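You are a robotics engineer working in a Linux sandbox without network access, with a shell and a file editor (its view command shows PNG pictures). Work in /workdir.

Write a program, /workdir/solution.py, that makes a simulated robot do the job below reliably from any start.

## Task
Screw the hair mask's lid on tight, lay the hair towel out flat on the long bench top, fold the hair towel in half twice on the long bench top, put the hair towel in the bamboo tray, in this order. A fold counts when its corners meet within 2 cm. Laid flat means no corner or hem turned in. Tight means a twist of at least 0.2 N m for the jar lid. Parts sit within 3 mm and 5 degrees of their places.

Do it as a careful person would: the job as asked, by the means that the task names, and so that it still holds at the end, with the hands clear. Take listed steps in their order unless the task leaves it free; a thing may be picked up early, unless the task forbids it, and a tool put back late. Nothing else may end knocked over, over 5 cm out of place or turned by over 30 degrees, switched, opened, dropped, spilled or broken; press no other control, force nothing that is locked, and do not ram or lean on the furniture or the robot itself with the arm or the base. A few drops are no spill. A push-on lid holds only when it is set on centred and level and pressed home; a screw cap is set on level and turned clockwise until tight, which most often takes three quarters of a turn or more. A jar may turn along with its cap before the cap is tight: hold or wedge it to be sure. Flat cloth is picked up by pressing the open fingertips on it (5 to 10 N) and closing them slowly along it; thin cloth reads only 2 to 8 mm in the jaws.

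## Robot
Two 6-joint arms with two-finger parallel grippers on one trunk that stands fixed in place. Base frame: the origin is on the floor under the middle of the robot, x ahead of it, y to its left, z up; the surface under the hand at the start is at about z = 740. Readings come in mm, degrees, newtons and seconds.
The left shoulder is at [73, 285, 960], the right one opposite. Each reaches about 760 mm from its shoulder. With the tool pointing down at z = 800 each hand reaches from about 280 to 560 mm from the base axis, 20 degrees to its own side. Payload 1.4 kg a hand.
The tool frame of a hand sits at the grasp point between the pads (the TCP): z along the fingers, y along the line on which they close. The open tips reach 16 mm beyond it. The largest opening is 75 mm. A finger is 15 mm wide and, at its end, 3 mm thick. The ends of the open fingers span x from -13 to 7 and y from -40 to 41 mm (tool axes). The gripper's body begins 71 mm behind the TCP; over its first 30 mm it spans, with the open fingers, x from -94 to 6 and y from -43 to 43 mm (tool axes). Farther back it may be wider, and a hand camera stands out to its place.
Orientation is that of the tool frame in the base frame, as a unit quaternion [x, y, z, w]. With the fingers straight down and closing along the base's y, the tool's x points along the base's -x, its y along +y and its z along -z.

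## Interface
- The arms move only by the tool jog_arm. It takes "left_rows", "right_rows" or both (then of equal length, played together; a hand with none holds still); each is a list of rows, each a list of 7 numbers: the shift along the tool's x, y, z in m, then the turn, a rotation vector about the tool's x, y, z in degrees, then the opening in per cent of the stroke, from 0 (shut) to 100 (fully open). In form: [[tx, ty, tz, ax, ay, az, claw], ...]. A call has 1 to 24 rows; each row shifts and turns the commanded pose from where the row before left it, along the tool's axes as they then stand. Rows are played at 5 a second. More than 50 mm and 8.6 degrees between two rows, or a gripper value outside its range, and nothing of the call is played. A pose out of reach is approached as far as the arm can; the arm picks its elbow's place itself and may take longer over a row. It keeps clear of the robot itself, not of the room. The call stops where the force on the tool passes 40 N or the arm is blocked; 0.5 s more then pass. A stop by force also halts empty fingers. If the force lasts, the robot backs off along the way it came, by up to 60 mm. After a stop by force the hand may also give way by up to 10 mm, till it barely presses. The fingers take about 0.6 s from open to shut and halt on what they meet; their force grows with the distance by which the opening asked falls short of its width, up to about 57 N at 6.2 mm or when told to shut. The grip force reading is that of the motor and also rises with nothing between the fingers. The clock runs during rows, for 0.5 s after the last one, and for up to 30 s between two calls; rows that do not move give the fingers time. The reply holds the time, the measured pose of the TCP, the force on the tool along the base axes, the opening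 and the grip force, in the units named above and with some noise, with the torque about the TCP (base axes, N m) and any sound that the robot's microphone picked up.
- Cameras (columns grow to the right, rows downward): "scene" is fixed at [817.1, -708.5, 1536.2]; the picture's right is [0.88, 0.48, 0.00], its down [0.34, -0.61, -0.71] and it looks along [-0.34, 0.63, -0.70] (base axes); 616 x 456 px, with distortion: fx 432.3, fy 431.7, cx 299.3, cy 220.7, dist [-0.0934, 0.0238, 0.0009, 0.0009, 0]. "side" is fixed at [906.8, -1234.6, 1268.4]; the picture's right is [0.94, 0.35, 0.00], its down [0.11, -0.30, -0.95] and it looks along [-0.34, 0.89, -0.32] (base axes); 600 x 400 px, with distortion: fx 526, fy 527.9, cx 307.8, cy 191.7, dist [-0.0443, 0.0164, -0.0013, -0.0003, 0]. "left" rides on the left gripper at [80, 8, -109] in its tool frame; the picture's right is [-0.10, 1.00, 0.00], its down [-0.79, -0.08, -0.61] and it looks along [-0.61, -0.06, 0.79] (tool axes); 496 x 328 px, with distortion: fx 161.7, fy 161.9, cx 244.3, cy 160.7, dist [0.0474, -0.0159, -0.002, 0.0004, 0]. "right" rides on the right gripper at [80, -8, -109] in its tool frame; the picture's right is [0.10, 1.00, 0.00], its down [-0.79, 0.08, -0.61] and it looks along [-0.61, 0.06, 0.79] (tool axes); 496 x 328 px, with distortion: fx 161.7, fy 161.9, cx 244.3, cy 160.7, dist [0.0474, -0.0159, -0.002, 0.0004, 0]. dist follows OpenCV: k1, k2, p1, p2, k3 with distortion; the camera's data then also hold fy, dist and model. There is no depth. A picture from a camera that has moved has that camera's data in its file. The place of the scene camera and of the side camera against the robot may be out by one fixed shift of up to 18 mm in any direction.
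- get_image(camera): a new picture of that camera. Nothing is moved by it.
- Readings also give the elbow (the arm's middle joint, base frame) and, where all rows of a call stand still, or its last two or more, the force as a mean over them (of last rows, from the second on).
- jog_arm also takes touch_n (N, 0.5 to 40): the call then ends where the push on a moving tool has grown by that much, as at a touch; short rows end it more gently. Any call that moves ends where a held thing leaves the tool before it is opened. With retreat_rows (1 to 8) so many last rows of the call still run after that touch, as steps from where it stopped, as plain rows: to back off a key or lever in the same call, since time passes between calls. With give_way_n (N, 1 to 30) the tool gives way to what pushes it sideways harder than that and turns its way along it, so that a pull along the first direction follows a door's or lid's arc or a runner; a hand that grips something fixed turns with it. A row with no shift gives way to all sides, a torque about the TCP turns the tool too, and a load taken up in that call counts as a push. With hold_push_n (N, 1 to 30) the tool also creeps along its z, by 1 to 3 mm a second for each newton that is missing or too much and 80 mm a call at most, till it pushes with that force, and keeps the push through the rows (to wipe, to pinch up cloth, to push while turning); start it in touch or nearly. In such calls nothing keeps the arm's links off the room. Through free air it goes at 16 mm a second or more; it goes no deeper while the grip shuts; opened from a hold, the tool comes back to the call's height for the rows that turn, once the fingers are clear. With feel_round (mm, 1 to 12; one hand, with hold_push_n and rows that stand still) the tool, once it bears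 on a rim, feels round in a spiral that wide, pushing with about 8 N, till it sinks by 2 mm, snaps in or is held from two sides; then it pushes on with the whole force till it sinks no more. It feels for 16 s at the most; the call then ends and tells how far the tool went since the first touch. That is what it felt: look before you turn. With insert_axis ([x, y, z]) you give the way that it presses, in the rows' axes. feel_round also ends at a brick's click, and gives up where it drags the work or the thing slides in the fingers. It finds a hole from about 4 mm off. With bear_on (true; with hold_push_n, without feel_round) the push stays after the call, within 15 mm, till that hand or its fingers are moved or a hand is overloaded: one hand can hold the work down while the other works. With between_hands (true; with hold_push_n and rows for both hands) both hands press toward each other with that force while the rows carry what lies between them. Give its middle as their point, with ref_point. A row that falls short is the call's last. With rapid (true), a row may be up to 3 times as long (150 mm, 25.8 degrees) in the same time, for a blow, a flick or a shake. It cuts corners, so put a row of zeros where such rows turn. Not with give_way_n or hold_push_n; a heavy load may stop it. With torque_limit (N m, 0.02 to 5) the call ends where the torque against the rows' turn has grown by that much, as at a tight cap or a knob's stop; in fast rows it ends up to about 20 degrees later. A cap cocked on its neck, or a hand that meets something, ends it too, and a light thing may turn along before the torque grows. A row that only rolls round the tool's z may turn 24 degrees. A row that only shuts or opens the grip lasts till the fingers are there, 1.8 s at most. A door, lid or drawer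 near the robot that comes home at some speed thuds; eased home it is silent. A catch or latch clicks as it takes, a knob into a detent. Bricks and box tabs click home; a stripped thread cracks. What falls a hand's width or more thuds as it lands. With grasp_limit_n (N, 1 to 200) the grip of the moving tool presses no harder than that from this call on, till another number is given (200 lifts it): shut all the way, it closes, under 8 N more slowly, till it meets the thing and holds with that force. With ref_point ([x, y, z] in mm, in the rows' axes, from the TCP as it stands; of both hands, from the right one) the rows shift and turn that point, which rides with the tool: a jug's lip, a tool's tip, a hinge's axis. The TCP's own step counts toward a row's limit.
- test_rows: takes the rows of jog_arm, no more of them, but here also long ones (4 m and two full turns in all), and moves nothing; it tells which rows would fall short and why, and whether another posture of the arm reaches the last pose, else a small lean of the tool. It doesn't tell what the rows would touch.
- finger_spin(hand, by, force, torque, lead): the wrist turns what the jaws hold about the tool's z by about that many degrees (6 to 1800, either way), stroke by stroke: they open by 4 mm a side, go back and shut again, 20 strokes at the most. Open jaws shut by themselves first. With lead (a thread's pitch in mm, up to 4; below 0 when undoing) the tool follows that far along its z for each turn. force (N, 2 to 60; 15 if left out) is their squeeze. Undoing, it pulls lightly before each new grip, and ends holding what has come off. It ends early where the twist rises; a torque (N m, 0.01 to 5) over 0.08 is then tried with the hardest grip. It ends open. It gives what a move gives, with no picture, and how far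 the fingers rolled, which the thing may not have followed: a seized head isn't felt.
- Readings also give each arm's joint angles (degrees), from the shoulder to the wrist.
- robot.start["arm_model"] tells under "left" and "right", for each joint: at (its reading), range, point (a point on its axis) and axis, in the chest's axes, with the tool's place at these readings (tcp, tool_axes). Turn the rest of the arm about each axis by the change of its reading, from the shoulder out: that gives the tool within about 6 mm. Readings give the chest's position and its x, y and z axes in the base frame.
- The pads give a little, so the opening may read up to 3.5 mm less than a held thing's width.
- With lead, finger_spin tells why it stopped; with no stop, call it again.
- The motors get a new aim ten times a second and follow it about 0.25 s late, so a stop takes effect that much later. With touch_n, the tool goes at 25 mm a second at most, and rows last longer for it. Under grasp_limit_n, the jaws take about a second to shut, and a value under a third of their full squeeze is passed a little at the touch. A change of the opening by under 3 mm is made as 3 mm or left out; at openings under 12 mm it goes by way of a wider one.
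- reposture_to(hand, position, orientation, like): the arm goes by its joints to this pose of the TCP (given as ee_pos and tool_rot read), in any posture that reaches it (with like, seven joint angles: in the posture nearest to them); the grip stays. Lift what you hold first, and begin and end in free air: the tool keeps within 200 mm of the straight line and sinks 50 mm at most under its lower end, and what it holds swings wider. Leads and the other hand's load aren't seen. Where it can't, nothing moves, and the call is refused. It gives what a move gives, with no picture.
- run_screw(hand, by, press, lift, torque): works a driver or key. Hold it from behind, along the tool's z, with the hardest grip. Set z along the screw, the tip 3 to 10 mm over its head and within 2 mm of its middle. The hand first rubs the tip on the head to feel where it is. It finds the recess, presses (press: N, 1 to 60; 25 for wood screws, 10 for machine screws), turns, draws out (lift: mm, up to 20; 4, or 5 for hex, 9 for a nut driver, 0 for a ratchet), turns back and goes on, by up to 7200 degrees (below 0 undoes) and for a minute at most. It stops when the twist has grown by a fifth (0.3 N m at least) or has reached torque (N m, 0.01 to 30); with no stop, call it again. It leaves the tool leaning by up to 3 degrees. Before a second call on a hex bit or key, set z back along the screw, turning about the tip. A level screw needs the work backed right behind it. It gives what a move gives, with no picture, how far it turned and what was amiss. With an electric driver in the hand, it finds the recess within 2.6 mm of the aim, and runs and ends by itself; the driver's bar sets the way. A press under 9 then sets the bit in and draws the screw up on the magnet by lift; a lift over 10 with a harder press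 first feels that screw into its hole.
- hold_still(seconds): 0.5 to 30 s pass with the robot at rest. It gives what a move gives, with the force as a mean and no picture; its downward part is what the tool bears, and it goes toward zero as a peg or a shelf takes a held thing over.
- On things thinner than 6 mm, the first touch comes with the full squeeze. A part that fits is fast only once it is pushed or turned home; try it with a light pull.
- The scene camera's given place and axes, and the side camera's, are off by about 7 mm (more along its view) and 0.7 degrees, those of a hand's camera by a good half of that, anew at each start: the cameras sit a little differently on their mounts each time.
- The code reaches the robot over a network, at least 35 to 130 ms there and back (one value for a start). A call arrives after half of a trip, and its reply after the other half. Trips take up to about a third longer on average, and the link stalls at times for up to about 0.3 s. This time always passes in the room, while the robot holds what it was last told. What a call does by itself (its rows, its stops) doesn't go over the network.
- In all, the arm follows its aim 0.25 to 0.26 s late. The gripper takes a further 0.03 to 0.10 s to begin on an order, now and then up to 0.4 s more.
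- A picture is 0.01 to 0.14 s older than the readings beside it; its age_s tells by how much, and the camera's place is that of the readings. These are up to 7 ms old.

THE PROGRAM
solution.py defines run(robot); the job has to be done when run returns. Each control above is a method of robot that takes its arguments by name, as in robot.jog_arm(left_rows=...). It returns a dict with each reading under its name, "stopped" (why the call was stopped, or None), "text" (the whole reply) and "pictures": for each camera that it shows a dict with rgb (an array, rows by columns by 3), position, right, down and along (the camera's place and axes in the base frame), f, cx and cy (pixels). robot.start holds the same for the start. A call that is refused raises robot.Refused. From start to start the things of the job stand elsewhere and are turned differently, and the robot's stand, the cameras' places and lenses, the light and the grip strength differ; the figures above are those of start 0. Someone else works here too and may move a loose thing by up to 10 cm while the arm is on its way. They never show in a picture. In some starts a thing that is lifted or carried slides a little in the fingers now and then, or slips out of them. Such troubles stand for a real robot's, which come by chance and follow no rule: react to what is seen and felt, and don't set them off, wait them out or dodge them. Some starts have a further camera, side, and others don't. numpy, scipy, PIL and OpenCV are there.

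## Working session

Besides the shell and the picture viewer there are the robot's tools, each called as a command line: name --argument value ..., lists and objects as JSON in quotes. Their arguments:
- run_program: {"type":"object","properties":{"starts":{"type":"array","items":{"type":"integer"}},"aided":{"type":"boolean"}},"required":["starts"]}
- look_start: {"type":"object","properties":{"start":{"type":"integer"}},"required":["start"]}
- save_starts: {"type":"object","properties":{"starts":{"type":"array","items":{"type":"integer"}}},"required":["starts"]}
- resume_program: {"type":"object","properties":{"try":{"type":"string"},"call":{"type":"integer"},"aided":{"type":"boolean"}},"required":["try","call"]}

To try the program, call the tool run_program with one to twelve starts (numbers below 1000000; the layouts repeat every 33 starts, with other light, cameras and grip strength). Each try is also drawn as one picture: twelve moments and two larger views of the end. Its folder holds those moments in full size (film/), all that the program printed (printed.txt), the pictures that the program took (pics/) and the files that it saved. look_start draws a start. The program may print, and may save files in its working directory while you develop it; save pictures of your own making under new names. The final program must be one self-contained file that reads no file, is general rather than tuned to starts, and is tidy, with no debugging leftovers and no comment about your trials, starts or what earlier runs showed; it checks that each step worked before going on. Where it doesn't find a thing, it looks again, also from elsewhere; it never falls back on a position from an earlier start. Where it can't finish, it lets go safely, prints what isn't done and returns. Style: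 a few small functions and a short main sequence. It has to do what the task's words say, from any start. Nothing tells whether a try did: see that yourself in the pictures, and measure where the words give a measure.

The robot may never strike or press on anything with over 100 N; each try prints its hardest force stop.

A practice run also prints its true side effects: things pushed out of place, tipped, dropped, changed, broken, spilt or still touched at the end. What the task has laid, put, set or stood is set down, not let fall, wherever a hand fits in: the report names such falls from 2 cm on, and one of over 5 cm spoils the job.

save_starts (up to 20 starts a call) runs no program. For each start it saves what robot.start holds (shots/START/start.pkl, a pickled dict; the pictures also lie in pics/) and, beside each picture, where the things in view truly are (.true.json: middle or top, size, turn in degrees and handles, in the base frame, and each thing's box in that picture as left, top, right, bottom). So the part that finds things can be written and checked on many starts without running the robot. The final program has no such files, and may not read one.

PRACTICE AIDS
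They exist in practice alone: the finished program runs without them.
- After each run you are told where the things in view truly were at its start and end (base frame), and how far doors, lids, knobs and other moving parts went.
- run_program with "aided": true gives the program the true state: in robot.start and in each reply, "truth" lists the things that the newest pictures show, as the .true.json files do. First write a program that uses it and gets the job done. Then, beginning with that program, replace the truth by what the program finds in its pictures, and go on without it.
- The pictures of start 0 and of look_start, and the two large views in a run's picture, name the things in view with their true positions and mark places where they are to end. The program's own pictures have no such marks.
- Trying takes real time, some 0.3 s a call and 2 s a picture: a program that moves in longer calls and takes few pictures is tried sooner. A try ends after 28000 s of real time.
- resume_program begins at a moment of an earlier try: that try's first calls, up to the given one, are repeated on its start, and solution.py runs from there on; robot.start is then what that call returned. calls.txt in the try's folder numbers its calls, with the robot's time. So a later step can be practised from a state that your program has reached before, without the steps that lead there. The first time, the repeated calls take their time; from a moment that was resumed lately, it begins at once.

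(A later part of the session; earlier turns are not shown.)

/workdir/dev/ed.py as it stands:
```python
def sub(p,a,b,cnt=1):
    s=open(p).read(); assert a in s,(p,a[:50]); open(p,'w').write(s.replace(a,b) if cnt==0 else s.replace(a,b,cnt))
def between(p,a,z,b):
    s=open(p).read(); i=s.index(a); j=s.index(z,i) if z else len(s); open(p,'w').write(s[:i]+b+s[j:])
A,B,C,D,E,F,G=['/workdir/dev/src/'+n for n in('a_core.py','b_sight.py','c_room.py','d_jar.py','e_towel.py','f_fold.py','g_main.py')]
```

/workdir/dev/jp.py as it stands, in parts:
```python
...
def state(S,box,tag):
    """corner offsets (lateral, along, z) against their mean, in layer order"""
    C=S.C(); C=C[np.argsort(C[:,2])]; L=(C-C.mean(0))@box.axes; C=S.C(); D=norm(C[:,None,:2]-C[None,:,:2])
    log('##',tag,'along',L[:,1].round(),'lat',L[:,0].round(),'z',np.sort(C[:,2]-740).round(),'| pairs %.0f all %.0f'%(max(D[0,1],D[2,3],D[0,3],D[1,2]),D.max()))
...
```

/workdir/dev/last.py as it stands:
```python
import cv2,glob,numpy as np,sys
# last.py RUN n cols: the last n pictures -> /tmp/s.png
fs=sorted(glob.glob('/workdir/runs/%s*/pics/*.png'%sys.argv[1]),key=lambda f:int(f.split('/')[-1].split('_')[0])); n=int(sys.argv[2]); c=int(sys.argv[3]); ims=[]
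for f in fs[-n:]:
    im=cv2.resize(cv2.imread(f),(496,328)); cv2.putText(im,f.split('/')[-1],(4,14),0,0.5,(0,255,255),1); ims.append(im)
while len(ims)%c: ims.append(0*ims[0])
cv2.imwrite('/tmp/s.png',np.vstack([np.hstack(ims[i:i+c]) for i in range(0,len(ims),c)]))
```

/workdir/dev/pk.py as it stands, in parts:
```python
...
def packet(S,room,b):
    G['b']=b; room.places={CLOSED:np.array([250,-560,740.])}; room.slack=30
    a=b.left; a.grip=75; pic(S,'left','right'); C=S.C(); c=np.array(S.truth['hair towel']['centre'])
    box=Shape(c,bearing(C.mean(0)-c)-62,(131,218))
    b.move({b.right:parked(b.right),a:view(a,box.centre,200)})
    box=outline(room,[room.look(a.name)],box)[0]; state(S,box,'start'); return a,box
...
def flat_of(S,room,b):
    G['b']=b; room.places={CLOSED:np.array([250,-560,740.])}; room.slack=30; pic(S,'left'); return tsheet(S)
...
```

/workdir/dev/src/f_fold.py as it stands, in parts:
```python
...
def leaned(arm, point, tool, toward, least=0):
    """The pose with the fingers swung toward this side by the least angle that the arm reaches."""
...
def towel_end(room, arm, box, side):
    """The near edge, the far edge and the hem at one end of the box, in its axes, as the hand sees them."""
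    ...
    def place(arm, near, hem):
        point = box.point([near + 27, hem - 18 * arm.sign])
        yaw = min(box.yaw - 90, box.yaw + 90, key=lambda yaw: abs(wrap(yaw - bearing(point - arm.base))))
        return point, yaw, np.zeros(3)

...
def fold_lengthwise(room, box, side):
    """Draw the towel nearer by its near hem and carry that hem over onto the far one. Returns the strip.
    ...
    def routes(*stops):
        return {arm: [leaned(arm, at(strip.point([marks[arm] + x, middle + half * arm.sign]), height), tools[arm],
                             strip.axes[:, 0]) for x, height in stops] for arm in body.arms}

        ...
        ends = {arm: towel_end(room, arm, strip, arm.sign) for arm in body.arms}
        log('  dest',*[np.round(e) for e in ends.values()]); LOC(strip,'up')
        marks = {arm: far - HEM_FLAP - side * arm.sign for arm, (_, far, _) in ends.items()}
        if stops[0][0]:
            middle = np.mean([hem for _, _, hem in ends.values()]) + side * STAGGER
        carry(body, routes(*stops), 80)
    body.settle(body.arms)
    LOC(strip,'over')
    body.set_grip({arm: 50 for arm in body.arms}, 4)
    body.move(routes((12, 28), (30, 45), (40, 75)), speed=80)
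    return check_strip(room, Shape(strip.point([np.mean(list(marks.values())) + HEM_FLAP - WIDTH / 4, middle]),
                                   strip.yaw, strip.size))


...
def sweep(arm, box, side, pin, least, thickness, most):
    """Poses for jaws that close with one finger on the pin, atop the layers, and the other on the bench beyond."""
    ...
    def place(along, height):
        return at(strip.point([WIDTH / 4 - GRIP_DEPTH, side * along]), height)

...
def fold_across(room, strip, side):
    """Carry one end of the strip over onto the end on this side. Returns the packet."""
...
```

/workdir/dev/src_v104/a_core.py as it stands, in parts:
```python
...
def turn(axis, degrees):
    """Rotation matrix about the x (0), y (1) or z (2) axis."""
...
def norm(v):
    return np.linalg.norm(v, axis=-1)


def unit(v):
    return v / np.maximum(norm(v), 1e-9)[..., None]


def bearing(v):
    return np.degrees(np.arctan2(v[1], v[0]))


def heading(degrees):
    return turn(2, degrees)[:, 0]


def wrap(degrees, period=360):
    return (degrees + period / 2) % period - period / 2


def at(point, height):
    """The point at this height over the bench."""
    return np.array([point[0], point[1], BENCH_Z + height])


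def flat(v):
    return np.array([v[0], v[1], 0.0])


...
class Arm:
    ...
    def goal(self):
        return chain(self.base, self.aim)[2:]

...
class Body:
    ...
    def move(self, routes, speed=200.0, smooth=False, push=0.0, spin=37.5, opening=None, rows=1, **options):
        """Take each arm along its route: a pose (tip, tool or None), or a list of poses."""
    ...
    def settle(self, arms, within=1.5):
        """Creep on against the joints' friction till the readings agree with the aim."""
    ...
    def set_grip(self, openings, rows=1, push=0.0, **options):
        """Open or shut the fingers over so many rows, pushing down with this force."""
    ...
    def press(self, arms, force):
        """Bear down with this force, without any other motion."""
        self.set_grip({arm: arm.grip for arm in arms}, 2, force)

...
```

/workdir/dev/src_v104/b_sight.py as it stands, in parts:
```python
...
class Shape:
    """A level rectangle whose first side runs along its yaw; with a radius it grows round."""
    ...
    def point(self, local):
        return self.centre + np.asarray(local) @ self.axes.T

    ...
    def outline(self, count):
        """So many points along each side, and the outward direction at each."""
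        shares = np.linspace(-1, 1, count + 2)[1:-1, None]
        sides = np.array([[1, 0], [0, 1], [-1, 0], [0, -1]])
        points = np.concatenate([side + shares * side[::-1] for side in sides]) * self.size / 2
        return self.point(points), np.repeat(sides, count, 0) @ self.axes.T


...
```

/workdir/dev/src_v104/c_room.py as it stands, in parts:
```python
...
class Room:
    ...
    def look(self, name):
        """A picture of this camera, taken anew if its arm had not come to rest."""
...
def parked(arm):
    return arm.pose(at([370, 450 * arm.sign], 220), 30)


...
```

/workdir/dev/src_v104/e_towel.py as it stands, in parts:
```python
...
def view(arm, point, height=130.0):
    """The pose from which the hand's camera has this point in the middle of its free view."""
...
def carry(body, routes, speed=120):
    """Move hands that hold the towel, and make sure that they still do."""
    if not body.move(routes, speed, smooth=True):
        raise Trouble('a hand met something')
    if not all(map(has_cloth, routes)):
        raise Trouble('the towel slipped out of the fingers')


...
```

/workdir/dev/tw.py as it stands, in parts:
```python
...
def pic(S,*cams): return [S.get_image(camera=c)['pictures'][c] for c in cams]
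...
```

```bash
cd /workdir; cat > dev/_e.py <<'E'
from ed import *
sub(F,'''    body.set_grip({arm: 50 for arm in body.arms}, 4)
    body.move(routes((12, 28), (30, 45), (40, 75)), speed=80)
''','''    if G.get('bad'):
        body.set_grip({arm: 75 for arm in body.arms}, 4); body.move(routes((-15, 30), (-15, 70)), speed=80); LOC(strip,'bad'); PIC(body.right)
        body.move(routes((-25, 50), (-25, 24)), speed=80, opening=40); LOC(strip,'behind')
    else: body.move(routes((12, 24)), speed=40, opening=40, rows=4)
    body.move(routes((40, 24)), speed=80); LOC(strip,'comb')
    body.move(routes((70, 26), (75, 70)), speed=80); LOC(strip,'combed')
''')
E
cd dev; python _e.py; cat >> pk.py <<'E'
def side_lift(room,arm,packet,out=95,depth=62,lean=30,thick=10):
    box=Shape(packet.centre,packet.yaw-90,packet.size[::-1]); o=-box.axes[:,1]; L=dv.LOC; dv.LOC=lambda b,t:L(packet,t)
    W=dv.WIDTH
    try:
        b=room.body; end=box.point([out-box.size[0]/2,-box.size[1]/2]); arm.grip=75
        for _ in range(3):
            tilt=sweep(arm,box,-1,end-depth*o,0,thick,lean)[1]
            b.move({arm:arm.pose(at(end-10*o-35*box.axes[:,0],85),tilt,yaw=box.yaw)})
            near,far,hem=towel_end(room,arm,box,-1); last,end=end,box.point([near+out,hem]); log('  end',arm.name,'%.0f %.0f hem %.0f'%(near,far,hem),'tilt',tilt)
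            if norm(end-last)<25: break
        poses,tilt=sweep(arm,box,-1,end-depth*o,0,thick,lean)
        b.move({arm:poses[:2]},speed=120); b.settle([arm],2.0); b.move({arm:poses[2]},speed=25); b.press([arm],6); L(packet,'down')
        for pose,opening in zip(poses[3:],(50,32,18,thick+8)): b.move({arm:pose},push=6,opening=opening,rows=4)
        b.set_grip({arm:0},3,5); L(packet,'straddled'); pic(G['S'],arm.name)
    finally: dv.LOC=L
    start,tool=arm.goal()
    carry(b,{arm:[leaned(arm,at(start-back*o,h),tool,unit(flat(start-arm.base))) for back,h in ((2,30),(16,90),(50,170))]}); L(packet,'up'); pic(G['S'],arm.name,'scene')
    return turn(2,-packet.yaw)@tool,(start-packet.centre)@packet.axes
def side_lay(room,arm,tool,off,place,tag,z=0):
    b=room.body; t=turn(2,place.yaw)@tool
    def way(*st): return {arm:[leaned(arm,at(place.point([off[0]+x,off[1]]),h+z),t,-place.axes[:,1]) for x,h in st]}
    carry(b,way((115,170),(115,120),(65,85),(20,46),(0,18)),100); b.settle([arm]); LOC(place,'over'); pic(G['S'],arm.name)
    b.move(way((-13,18)),60,opening=40,rows=6); b.move(way((-20,20)),60,opening=56,rows=2)
    b.move({arm:way((-30,110))[arm]+[view(arm,place.centre,200)]},speed=120)
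    box=outline(room,[room.look(arm.name)],place)[0]; LOC(place,'on the bench'); state(G['S'],box,tag); log('  box',box.size,(box.centre-place.centre)@place.axes); return box
def tray_place(room,arm):
    t=room.tray; axis=bearing(t.centre-arm.base)+wrap(t.yaw-bearing(t.centre-arm.base),180)
    return Shape(t.centre+8*heading(axis+90),axis+90,(131,218))
E
cat > ../solution.py <<'E'
import sys; sys.path.insert(0,'/workdir/dev')
from pk import *
@guard
def run(S,room,b):
    G['bad']=1
    strip=fold_lengthwise(room,flat_of(S,room,b),1); log('FOLD1',S.n)
    box=fold_across(room,strip,1); state(S,box,'fold2'); log('FOLD2',S.n)
    b.move({b.right:parked(b.right)}); a=b.left
    tool,off=side_lift(room,a,box)
    box=side_lay(room,a,tool,off,tray_place(room,a),'tray',5)
E
```

```text
(no output)
```

resume_program --try "runs/051_start13" --call 82 --aided true

```text
start 13: the program ran to its end; ended at 262 s after 91 calls; force stops 0; side effects: none; picture: runs/107_start13/film.png
truly, at the start (base frame, mm): hair mask jar middle [363.0, -487.0, 768.0], turned 156.0 degrees; jar lid middle [368.0, -353.0, 753.0], turned -7.0 degrees; hair towel middle [632.0, -355.0, 760.0], its own corners [[559.0, -262.0, 743.0], [686.0, -261.0, 743.0], [757.0, -326.0, 752.0], [597.0, -461.0, 750.0]], 28% lying open; long bench top top [635.0, 135.0, 740.0], turned -90.0 degrees; towel basket top [472.0, 290.0, 745.0], turned -104.0 degrees; jar board middle [343.0, -277.0, 744.0], turned -111.0 degrees; bamboo tray middle [472.0, 290.0, 755.0], turned -104.0 degrees
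truly, at the end (base frame, mm): hair mask jar middle [363.0, -487.0, 768.0], turned 156.0 degrees; jar lid middle [368.0, -354.0, 753.0], turned -7.0 degrees; hair towel middle [488.0, 299.0, 762.0], its own corners [[431.0, 378.0, 748.0], [459.0, 346.0, 747.0], [420.0, 388.0, 769.0], [415.0, 384.0, 755.0]], 24% lying open; long bench top top [635.0, 135.0, 740.0], turned -90.0 degrees; towel basket top [472.0, 290.0, 745.0], turned -104.0 degrees; bamboo tray middle [472.0, 290.0, 755.0], turned -104.0 degrees; jar board middle [343.0, -277.0, 744.0], turned -111.0 degrees
```

```bash
cd /workdir; grep -v sway runs/107*/log.txt | cut -c1-170; python dev/last.py 107 16 4
```

```text
  first [-142.  122.  209.] [-129.  133. -218.]
    before [8] (-131,219,3) (131,214,3) (126,-216,8) (-126,-217,3) top 11.0 tips [-103.  199.   50.   41.] [-104. -200.   57.   41.]
pinch [('left', 6.0, 0), ('right', 8.4, 0)]
    pinched [14] (-109,217,2) (120,214,3) (109,-222,3) (-123,-211,3) top 17.0 tips [-113.  191.    0.    6.] [-105. -200.    4.    8.]
  dest [-57.  68. 206.] [ -72.   58. -224.]
    up [18] (-43,219,104) (79,206,3) (57,-224,3) (-69,-207,101) top 125.0 tips [-48. 197. 107.   4.] [ -55. -197.  116.    8.]
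  dest [-63.  69. 207.] [ -73.   59. -224.]
    up [21] (-15,219,68) (79,206,3) (57,-224,3) (-44,-207,59) top 85.0 tips [-20. 197.  70.   4.] [ -34. -196.   76.    8.]
  dest [-63.  69. 208.] [ -71.   58. -223.]
    up [24] (8,219,37) (79,206,3) (57,-224,3) (-20,-207,27) top 53.0 tips [  3. 197.  39.   4.] [ -12. -196.   44.    8.]
    over [29] (17,222,16) (78,208,3) (55,-226,3) (-15,-204,14) top 31.0 tips [ 11. 198.  19.   4.] [   3. -196.   23.    8.]
    bad [31] (81,205,12) (78,208,3) (55,-226,3) (61,-213,12) top 24.0 tips [ -4. 199.  66.  74.] [ -14. -200.   71.   75.]
    behind [33] (81,205,12) (78,208,3) (55,-226,3) (61,-213,12) top 24.0 tips [-13. 198.  26.  40.] [ -22. -200.   31.   40.]
    comb [34] (81,205,12) (78,208,3) (55,-226,3) (61,-213,12) top 24.0 tips [ 51. 200.  23.  40.] [  42. -199.   32.   40.]
    combed [35] (81,205,12) (78,208,3) (55,-226,3) (61,-213,12) top 24.0 tips [ 84. 202.  66.  40.] [  80. -200.   79.   40.]
  strip end left -61 75 hem 201 width 136
  strip end right -66 68 hem -225 width 134
    the first fold [38] (83,204,12) (80,207,3) (57,-226,3) (63,-213,12) top 24.0 tips [  6. 183. 145.  40.] [  -0. -187.  152.   40.]
    PAIRS 01 4 23 14 | 03 418 12 434 | all 434 open 0.52
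FOLD1 38
  end right -67 70 hem -215
    touch [44] (74,218,12) (70,220,3) (54,-213,3) (59,-200,12) top 24.0 tips [  17. -195.   10.   74.]
    down [45] (74,218,12) (70,220,3) (53,-213,3) (59,-200,12) top 24.0 tips [  15. -194.    7.   74.]
    straddled [50] (75,208,12) (72,210,3) (36,-201,3) (47,-195,22) top 33.0 tips [  14. -171.    8.    8.]
  plan right tilt 21 drag 0 inside 55
  dest -60 78 hem 216
    up [52] (74,207,12) (71,210,3) (35,10,140) (53,25,153) top 159.0 tips [ 17.  40. 134.   7.]
  dest -60 82 hem 216
    up [54] (74,207,12) (71,210,3) (39,74,105) (58,90,117) top 120.0 tips [ 20. 103.  97.   7.]
    over [59] (73,218,12) (69,220,3) (46,141,38) (67,159,49) top 54.0 tips [ 28. 170.  31.   7.]
CHECK after the second fold [150.1 235.8] dent 14 at [-4.2 17.9] 0.4
    after the second fold [63] (57,115,10) (53,117,3) (53,116,20) (51,122,14) top 40.0 tips
    PAIRS 01 4 23 7 | 03 10 12 1 | all 10 open 0.27
## fold2 along [-1. -3.  5. -2.] lat [-0.  3. -3. -0.] z [ 3. 10. 14. 20.] | pairs 10 all 10
FOLD2 63
  end left -94 155 hem -85 tilt 0
  end left -95 152 hem -85 tilt 0
    down [71] (62,96,10) (58,98,3) (58,97,20) (55,103,14) top 41.0 tips [-60.  -0.   4.  75.]
    straddled [76] (54,98,10) (50,100,3) (50,98,20) (47,105,14) top 52.0 tips [-37.   1.   7.  14.]
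    up [78] (11,55,55) (6,37,36) (35,64,71) (23,65,61) top 205.0 tips [ 21.  -1. 163.  13.]
    over [86] (58,56,8) (33,21,7) (65,67,30) (60,72,15) top 67.0 tips [-29.  -0.  23.  11.]
    on the bench [91] (58,57,8) (34,22,7) (65,70,29) (60,74,15) top 48.0 tips
## tray along [-35.   1.  18.  15.] lat [-19.   4.   5.  10.] z [ 7.  8. 15. 29.] | pairs 57 all 58
  box [146.8 223.1] [ -6.4 -20. ]
```

View /tmp/s.png

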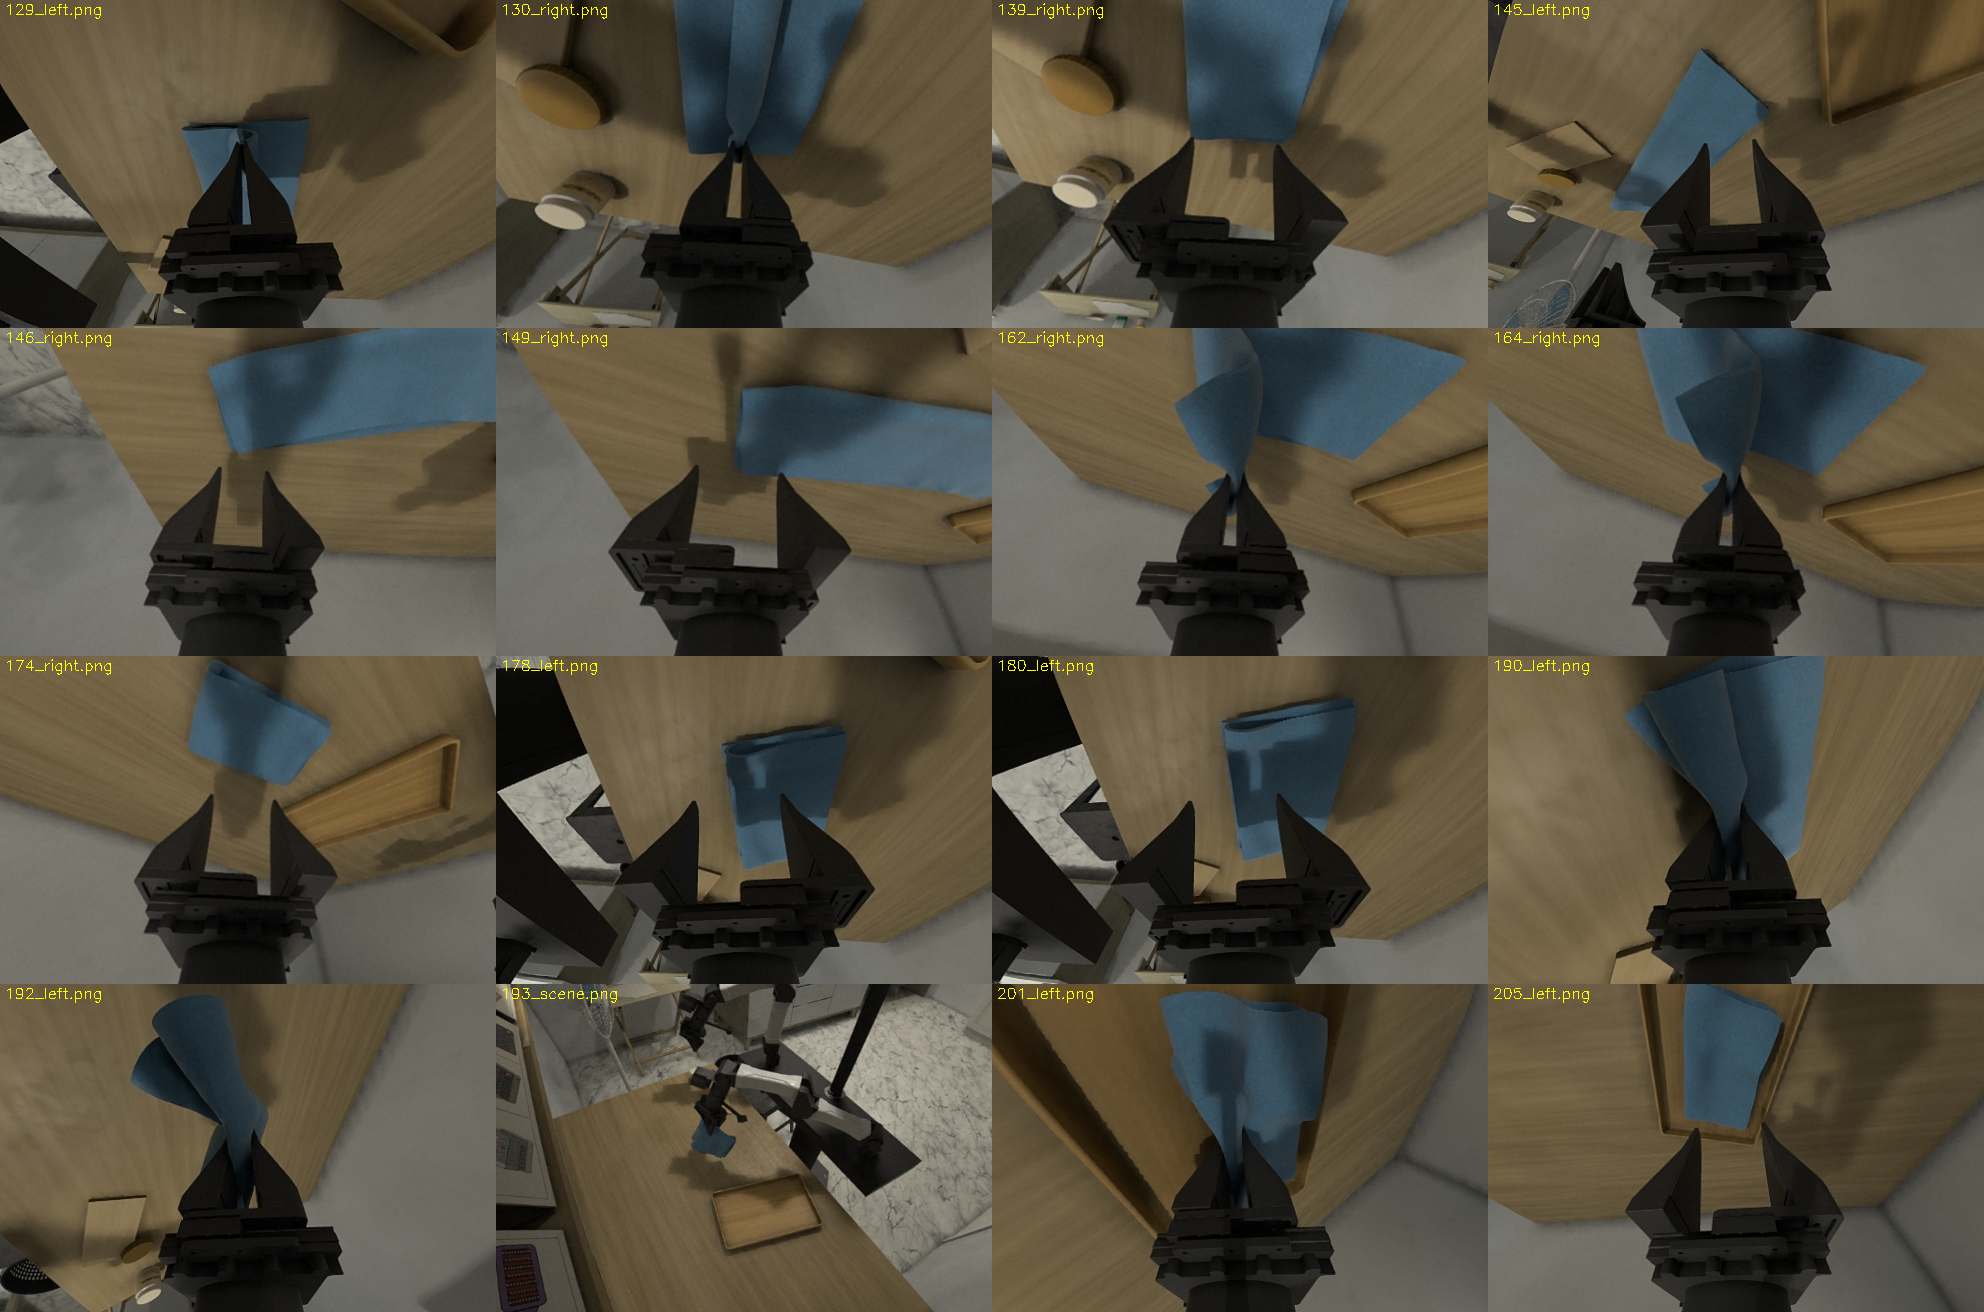

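```bash
cd /workdir/dev; wc -l src/*.py; cat src/f_fold.py src/g_main.py
```

```text
  345 src/a_core.py
  344 src/b_sight.py
  130 src/c_room.py
  303 src/d_jar.py
  386 src/e_towel.py
  308 src/f_fold.py
   61 src/g_main.py
 1877 total


# ----------------------------------------------------------------- the folds

STAGGER = 9.0
HEM_FLAP = 57.0
FLAP = 49.0
LEAN = 15
GRIP_DEPTH = 52.0
STRIP_WIDTH = 131.0
PACKET = np.array([156.0, 244.0])


def leaned(arm, point, tool, toward, least=0):
    """The pose with the fingers swung toward this side by the least angle that the arm reaches."""
    for lean in range(least, least + 76, 2):
        swung = rotation(lean * np.cross(toward, UP)) @ tool
        if arm.reaches(point, swung):
            return point, swung
    raise Trouble('the %s hand cannot reach %s' % (arm.name, point.round()))


def towel_end(room, arm, box, side):
    """The near edge, the far edge and the hem at one end of the box, in its axes, as the hand sees them."""
    folded = box.size[0] < 0.75 * WIDTH
    patch = Patch(room, [room.look(arm.name)], box.point([0, side * box.size[1] / 2]), 220, 8 if folded else 4)
    across, along = ((patch.points - box.centre) @ box.axes * [1, side]).T
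    if len(along) < 300:
        raise Trouble('the towel is not where it was laid')
    near, far = np.percentile(across[along > np.percentile(along, 99.5) - 40], [0.3, 99.7])
    lines = np.linspace(far - 50 if folded else near, far, 11)[1:-1]
    hem = np.median([along[abs(across - line) < 3].max(initial=0) for line in lines])
    if folded:
        far = across[abs(along - hem + 15) < 10].max(initial=far - 20)
    return near, far, side * hem


def strip_place(room, box):
    """Where the towel is to lie after its first fold: near, and with room for a hand at either end."""
    def cost(strip):
        total = norm(strip.centre - box.point([-55, 0])) + 2 * abs(strip.yaw - box.yaw) + 6 * room.crowding(strip)
        for arm in room.body.arms:
            end = strip.point([-WIDTH / 4, arm.sign * LENGTH / 2])
            total += 4 * max(345 - end[0], 0) + 3 * max(norm(flat(end - arm.base)) - 440, 0)
        return total

    return min((Shape(box.point([x, y]), box.yaw + turned, (WIDTH / 2, LENGTH))
                for x in range(-105, 41, 10) for y in range(-60, 61, 10) for turned in range(-15, 16, 5)), key=cost)


def take_corners(room, box):
    """Pinch both ends of the near hem, with the jaws across that hem."""
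    def place(arm, near, hem):
        point = box.point([near + 27, hem - 18 * arm.sign])
        yaw = min(box.yaw - 90, box.yaw + 90, key=lambda yaw: abs(wrap(yaw - bearing(point - arm.base))))
        return point, yaw, np.zeros(3)

    body = room.body
    for _ in range(4):
        body.move({arm: over(arm, place(arm, -WIDTH / 2, arm.sign * LENGTH / 2), 50) for arm in body.arms}, opening=40)
        ends = {arm: towel_end(room, arm, box, arm.sign) for arm in body.arms}
        log('  first',*[np.round(e) for e in ends.values()]); LOC(box,'before')
        if any(far - near < WIDTH - 16 for near, far, _ in ends.values()):
            raise Trouble('a hem of the towel is turned in')
        if pinch(body, {arm: place(arm, near, hem) for arm, (near, _, hem) in ends.items()}, 40):
            return
        release(body, {arm: np.zeros(3) for arm in body.arms}, 40)
    raise Trouble('the corners of the towel could not be pinched')


def check_strip(room, strip):
    """Look at both ends of the strip. Returns where it lies, if it is no wider than a neat fold."""
    body, corners = room.body, []
    body.move({arm: view(arm, strip.point([0, arm.sign * (LENGTH / 2 - 30)]), 150) for arm in body.arms})
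    for arm in body.arms:
        near, far, hem = towel_end(room, arm, strip, arm.sign)
        log('  strip end',arm.name,'%.0f %.0f hem %.0f width %.0f'%(near,far,hem,far-near))
        if not -12 < far - near - STRIP_WIDTH < 11 + room.slack:
            LOC(strip,'the first fold'); PAIRS(strip)
            raise Trouble('the corners do not meet after the first fold')
        corners.append(strip.point([far - WIDTH / 4, hem]))
    LOC(strip,'the first fold'); PAIRS(strip)
    return Shape(np.mean(corners, 0), bearing(corners[0] - corners[1]) - 90, strip.size)


def check_packet(room, picture, expected, when):
    """The rectangle of the towel folded twice, if its layers lie on one another."""
    box, dent = outline(room, [picture], expected)
    log('CHECK',when,box.size,'dent %.0f'%dent,'at',(box.centre-expected.centre)@expected.axes,'%.1f'%(box.yaw-expected.yaw)); LOC(expected,when); PAIRS(box)
    if dent > 35 or any(box.size > PACKET + room.slack) or any(box.size < PACKET - 40):
        raise Trouble('the corners do not meet ' + when)
    return box


def fold_lengthwise(room, box, side):
    """Draw the towel nearer by its near hem and carry that hem over onto the far one. Returns the strip.

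    The second fold makes the upper layer stick out at the end that is carried. So this layer is laid a little
    toward the other end, which is on this side, and both ends come to share the excess.
    """
    body, strip = room.body, strip_place(room, box)
    take_corners(room, box)
    LOC(box,'pinched')
    half = (body.left.tip - body.right.tip) @ box.axes[:, 1] / 2 + 3
    tools = {arm: turn(2, strip.yaw - box.yaw) @ arm.goal()[1] for arm in body.arms}
    marks, middle = {arm: WIDTH / 4 - HEM_FLAP for arm in body.arms}, 0

    def routes(*stops):
        return {arm: [leaned(arm, at(strip.point([marks[arm] + x, middle + half * arm.sign]), height), tools[arm],
                             strip.axes[:, 0]) for x, height in stops] for arm in body.arms}

    body.move({arm: arm.shifted(25 * UP) for arm in body.arms}, speed=100)
    carry(body, routes((-90, 95), (-90, 160), (-60, 110)))
    for stops in [(-35, 70)], [(-12, 38)], [(0, 22)]:
        ends = {arm: towel_end(room, arm, strip, arm.sign) for arm in body.arms}
        log('  dest',*[np.round(e) for e in ends.values()]); LOC(strip,'up')
        marks = {arm: far - HEM_FLAP - side * arm.sign for arm, (_, far, _) in ends.items()}
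        if stops[0][0]:
            middle = np.mean([hem for _, _, hem in ends.values()]) + side * STAGGER
        carry(body, routes(*stops), 80)
    body.settle(body.arms)
    LOC(strip,'over')
    if G.get('bad'):
        body.set_grip({arm: 75 for arm in body.arms}, 4); body.move(routes((-15, 30), (-15, 70)), speed=80); LOC(strip,'bad'); PIC(body.right)
        body.move(routes((-25, 50), (-25, 24)), speed=80, opening=40); LOC(strip,'behind')
    else: body.move(routes((12, 24)), speed=40, opening=40, rows=4)
    body.move(routes((40, 24)), speed=80); LOC(strip,'comb')
    body.move(routes((70, 26), (75, 70)), speed=80); LOC(strip,'combed')
    return check_strip(room, Shape(strip.point([np.mean(list(marks.values())) + HEM_FLAP - WIDTH / 4, middle]),
                                   strip.yaw, strip.size))


def tipped(box, tilt, lean):
    """The tool with its jaws along the box, and its top leaning toward the box's left end."""
    return rotation(-lean * box.axes[:, 0]) @ leaning(box.yaw, tilt)


def tipped_pose(arm, point, box, least, lean):
    """The tipped hand at this point, with the least tilt or as much more as the reach needs."""
    for tilt in range(least, 61):
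        if arm.reaches(point, tipped(box, tilt, lean)):
            return point, tipped(box, tilt, lean)
    raise Trouble('the %s hand cannot reach %s' % (arm.name, point.round()))


def sweep(arm, box, side, pin, least, thickness, most):
    """Poses for jaws that close with one finger on the pin, atop the layers, and the other on the bench beyond."""
    for tilt in range(least, 46):
        poses = []
        for gap, height in (arm.grip, 45), (arm.grip, 24), (arm.grip, 0), (50, 0), (32, 0), (18, 0), (thickness + 4, 0):
            tool = tipped(box, tilt, side * min(np.degrees(np.arcsin((thickness + 1.5) / gap)), most))
            pinning = at(pin, thickness + height + 8 * np.sin(np.radians(tilt)))
            poses.append((pinning + side * gap / 2 * tool[:, 1], tool))
        if all(arm.reaches(*pose) for pose in poses):
            return poses, tilt
    raise Trouble('the %s hand cannot reach the towel' % arm.name)


def straddle(room, arm, box, side, least, depth, thickness, most, out=None):
    """Grip all the layers at one end of the box: one finger pins them while the other sweeps their hems up.

    The grip is near the corners, or midway across. Returns the hand's tilt and its distance from the far edge.
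    """
    body, outward = room.body, side * box.axes[:, 1]
    end = box.point([out - WIDTH / 4 if out else box.size[0] / 2 - GRIP_DEPTH, side * box.size[1] / 2])
    arm.grip = min(depth + 18, 75)
    for _ in range(4):
        tilt = sweep(arm, box, side, end - depth * outward, least, thickness, most)[1]
        body.move({arm: arm.pose(at(end - 10 * outward - 35 * box.axes[:, 0], 75), tilt, yaw=box.yaw)})
        near, far, hem = towel_end(room, arm, box, side)
        last, end = end, box.point([near + out if out else far - GRIP_DEPTH, hem])
        log('  end',arm.name,'%.0f %.0f hem %.0f'%(near,far,hem))
        if norm(end - last) < 25:
            break
    poses, tilt = sweep(arm, box, side, end - depth * outward, least, thickness, most)
    body.move({arm: poses[:2]}, speed=120)
    body.settle([arm], 2.0)
    body.move({arm: poses[2]}, speed=25)
    LOC(box,'touch')
    body.press([arm], 6)
    LOC(box,'down')
    for pose, opening in zip(poses[3:], (50, 32, 18, thickness + 8)):
        body.move({arm: pose}, push=6, opening=opening, rows=4)
    body.set_grip({arm: 0}, 3, 5)
    LOC(box,'straddled')
    return tilt, far - (arm.tip - box.centre) @ box.axes[:, 0]


def fold_plan(room, strip, side):
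    """The hand for the second fold, its tilt, and how far it first drags the strip to get the other end in reach."""
    def place(along, height):
        return at(strip.point([WIDTH / 4 - GRIP_DEPTH, side * along]), height)

    carrier, plans = room.nearest(room.tray.centre), []
    for arm, drag in itertools.product(room.body.arms, range(0, 161, 20)):
        stops = (-185, 5, -LEAN), (-185 - drag, 45, 0), (200 - drag, 22, LEAN)
        tilt = next((tilt for tilt in range(41) if all(
            arm.reaches(place(along, height), tipped(strip, tilt, side * lean)) for along, height, lean in stops)), np.inf)
        plans.append((tilt + least_tilt(carrier, place(190 - drag, 0), strip.yaw) + drag / 20, arm, tilt, drag))
    cost, *plan = min(plans, key=lambda plan: plan[0])
    if cost == np.inf:
        raise Trouble('no hand reaches both ends of the towel')
    return plan


def fold_across(room, strip, side):
    """Carry one end of the strip over onto the end on this side. Returns the packet."""
    body, along = room.body, side * strip.axes[:, 1]
    arm, tilt, drag = fold_plan(room, strip, side)
    body.move({body.other(arm): parked(body.other(arm))})
    tilt, inside = straddle(room, arm, strip, -side, tilt, 56, 5, LEAN)
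    log('  plan',arm.name,'tilt',tilt,'drag',drag,'inside %.0f'%inside)
    strip = Shape(strip.centre - drag * along, strip.yaw, strip.size)

    def route(goal, *stops):
        return {arm: [tipped_pose(arm, at(goal - short * along, height), strip, tilt, side * lean)
                      for short, height, lean in stops]}

    goal = arm.goal()[0] + (330 - drag) * along
    carry(body, route(goal, (338 - drag, 25, -LEAN), (342, 45, -10), (295, 95, 0), (178, 145, 0), (130, 130, 10)))
    for stops in [(65, 92, LEAN)], [(18, 47, LEAN), (0, 25, LEAN)]:
        near, far, hem = towel_end(room, arm, strip, side)
        log('  dest %.0f %.0f hem %.0f'%(near,far,hem)); LOC(strip,'up')
        goal = strip.point([far - inside - 1, hem - side * FLAP])
        carry(body, route(goal, *stops), 90)
    body.settle([arm])
    LOC(strip,'over')
    body.set_grip({arm: 54}, 4)
    body.move(route(goal, (-12, 35, LEAN), (-30, 55, LEAN), (-40, 85, LEAN)), speed=80)
    expected = Shape(strip.point([far - WIDTH / 4, hem - side * LENGTH / 4]), strip.yaw, (WIDTH / 2, LENGTH / 2))
    body.move({arm: view(arm, expected.centre, 200)})
    return check_packet(room, room.look(arm.name), expected, 'after the second fold')


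# ---------------------------------------------------------------- the packet

# The hand's way (along the packet from its middle, height) as it lays the hanging packet down and lets go.
LAYING = (-124, 235), (-124, 187), (-69, 160), (1, 95), (41, 36), (56, 20), (69, 20), (83, 20), (83, 110)


def lift_packet(room, arm, packet, side):
    """Grip all four layers at the open end and lift till the packet hangs.

    Returns the tool's axes as they would be with the open end toward x.
    """
    outward = side * packet.axes[:, 1]
    straddle(room, arm, packet, side, 0, 62, 10, 30, 60)
    start, tool = arm.goal()
    carry(room.body, {arm: [leaned(arm, at(start - back * outward, height), tool, unit(flat(start - arm.base)))
                            for back, height in ((2, 30), (16, 120), (36, 235))]})
    LOC(packet,'up')
    return turn(2, -bearing(outward)) @ tool


def laying_way(arm, tool, place, side, toward):
    """The poses that lay the hanging packet on the place, and how far the hand must swing to reach them."""
    outward, poses = side * place.axes[:, 1], []
    for along, height in LAYING:
        point, held = at(place.centre + along * outward, height), turn(2, bearing(outward)) @ tool
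        roll = wrap(yaw_of(held) - bearing(point - arm.base))
        try:
            poses.append(leaned(arm, point, turn(2, np.clip(roll, -105, 105) - roll) @ held, toward))
        except Trouble:
            return None, np.inf
    return poses, max(norm(rotation_vector(pose[1] @ held.T)) for pose in poses[1:-1])


def tray_way(room, arm, tool, side):
    """The way to lay the packet in the tray, with its open end away from the arm."""
    tray, choices = room.tray, []
    axis = bearing(tray.centre - arm.base) + wrap(tray.yaw - bearing(tray.centre - arm.base), 180)
    for turned, shift in itertools.product(range(-12, 13, 4), range(-20, 21, 10)):
        place = Shape(tray.centre + shift * heading(axis), axis + turned - 90 * side, (WIDTH / 2, LENGTH / 2))
        poses, swing = laying_way(arm, tool, place, side, heading(axis + turned))
        cramped = max(240 - norm(flat(place.point([0, -124 * side]) - arm.base)), 0)
        choices.append((abs(turned) + abs(shift) / 3 + cramped + swing / 2, place, poses))
    cost, place, poses = min(choices, key=lambda choice: choice[0])
    if cost == np.inf:
        raise Trouble('the tray is out of reach')
    return poses, place


def lay_packet(room, arm, poses, place):
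    """Draw the hanging packet down, let go and take a picture of it."""
    body = room.body
    carry(body, {arm: poses[:-3]}, 100)
    body.settle([arm])
    LOC(place,'over')
    body.move({arm: poses[-3]}, 60, opening=40, rows=8)
    body.move({arm: poses[-2]}, 60, opening=70, rows=3)
    body.move({arm: [poses[-1], view(arm, place.centre, 200)]}, speed=120)
    return room.look(arm.name)


def put_in_tray(room, packet, side):
    """Lift the packet by its open end and lay it in the tray."""
    body, arm = room.body, room.nearest(room.tray.centre)
    body.move({body.other(arm): parked(body.other(arm))})
    body.move({arm: view(arm, room.tray.centre, 220)})
    room.follow_tray(room.look(arm.name))
    tool = lift_packet(room, arm, packet, side)
    carry(body, {arm: tray_way(room, arm, tool, side)[0][0]})
    room.follow_tray(room.look(arm.name))
    poses, place = tray_way(room, arm, tool, side)
    picture = lay_packet(room, arm, poses, place)
    room.follow_tray(picture)
    if room.tray.outside(check_packet(room, picture, place, 'in the tray').outline(8)[0]).max() > 0:
        raise Trouble('the towel hangs over the rim of the tray')


# ------------------------------------------------------------------- the job

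def tidy_towel(room, again):
    """Lay the towel flat, fold it twice and put it in the tray."""
    room.find_towel()
    room.site, room.slack = find_site(room), 2 * again
    sheet = lay_flat(room, folded=again > 0)
    log('FLAT',G['S'].n)
    side = np.sign((room.tray.centre - sheet.centre) @ sheet.axes[:, 1])
    strip = fold_lengthwise(room, sheet, side)
    log('FOLD1',G['S'].n)
    packet = fold_across(room, strip, side)
    log('FOLD2',G['S'].n)
    put_in_tray(room, packet, side)
    log('TRAY',G['S'].n)


def withdraw(room):
    """Set down whatever the hands hold, let go and take the hands away."""
    body = room.body
    for arm in body.arms:
        arm.rest()
    for arm in sorted(body.arms, key=lambda arm: bool(arm.load or has_cloth(arm))):
        if arm.load and holds(arm, arm.load[0]):
            set_down(room, arm, room.free_spot(arm, arm.tip, arm.load[0]))
        elif room.site and has_cloth(arm) and not has_cloth(body.other(arm)):
            spot = room.site.point([-60, 170 * arm.sign])
            body.move({arm: [arm.shifted(60 * UP), arm.pose(at(spot, 250), 10), arm.pose(at(spot, 30), 10)]})
        elif has_cloth(arm):
            body.move({arm: arm.pose(at(arm.tip, 30), 10) for arm in body.arms}, speed=100)
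        arm.load = None
        body.set_grip({arm: 75}, 3)
        body.move({arm: [arm.shifted(70 * UP), parked(arm)]})


def attempt(room, step, tries):
    """Do a step. After any trouble let go, and begin the step anew."""
    for again in range(tries):
        try:
            return step(room, again)
        except (Trouble, room.robot.Refused) as trouble:
            log('TROUBLE',G['S'].n,trouble); TW('   ')
            withdraw(room)
            if again == tries - 1:
                raise


def run(robot):
    room = Room(robot)
    undone = ['the lid is not screwed on tight', 'the towel is not laid flat, folded twice and put in the tray']
    try:
        room.survey()
        attempt(room, close_jar, 8)
        undone.pop(0)
        attempt(room, stow_jar, 4)
        attempt(room, tidy_towel, 6)
        room.body.move({arm: parked(arm) for arm in room.body.arms})
    except (Trouble, robot.Refused) as trouble:
        print('Stopped, as %s: %s.' % (trouble, '; '.join(undone)))
```

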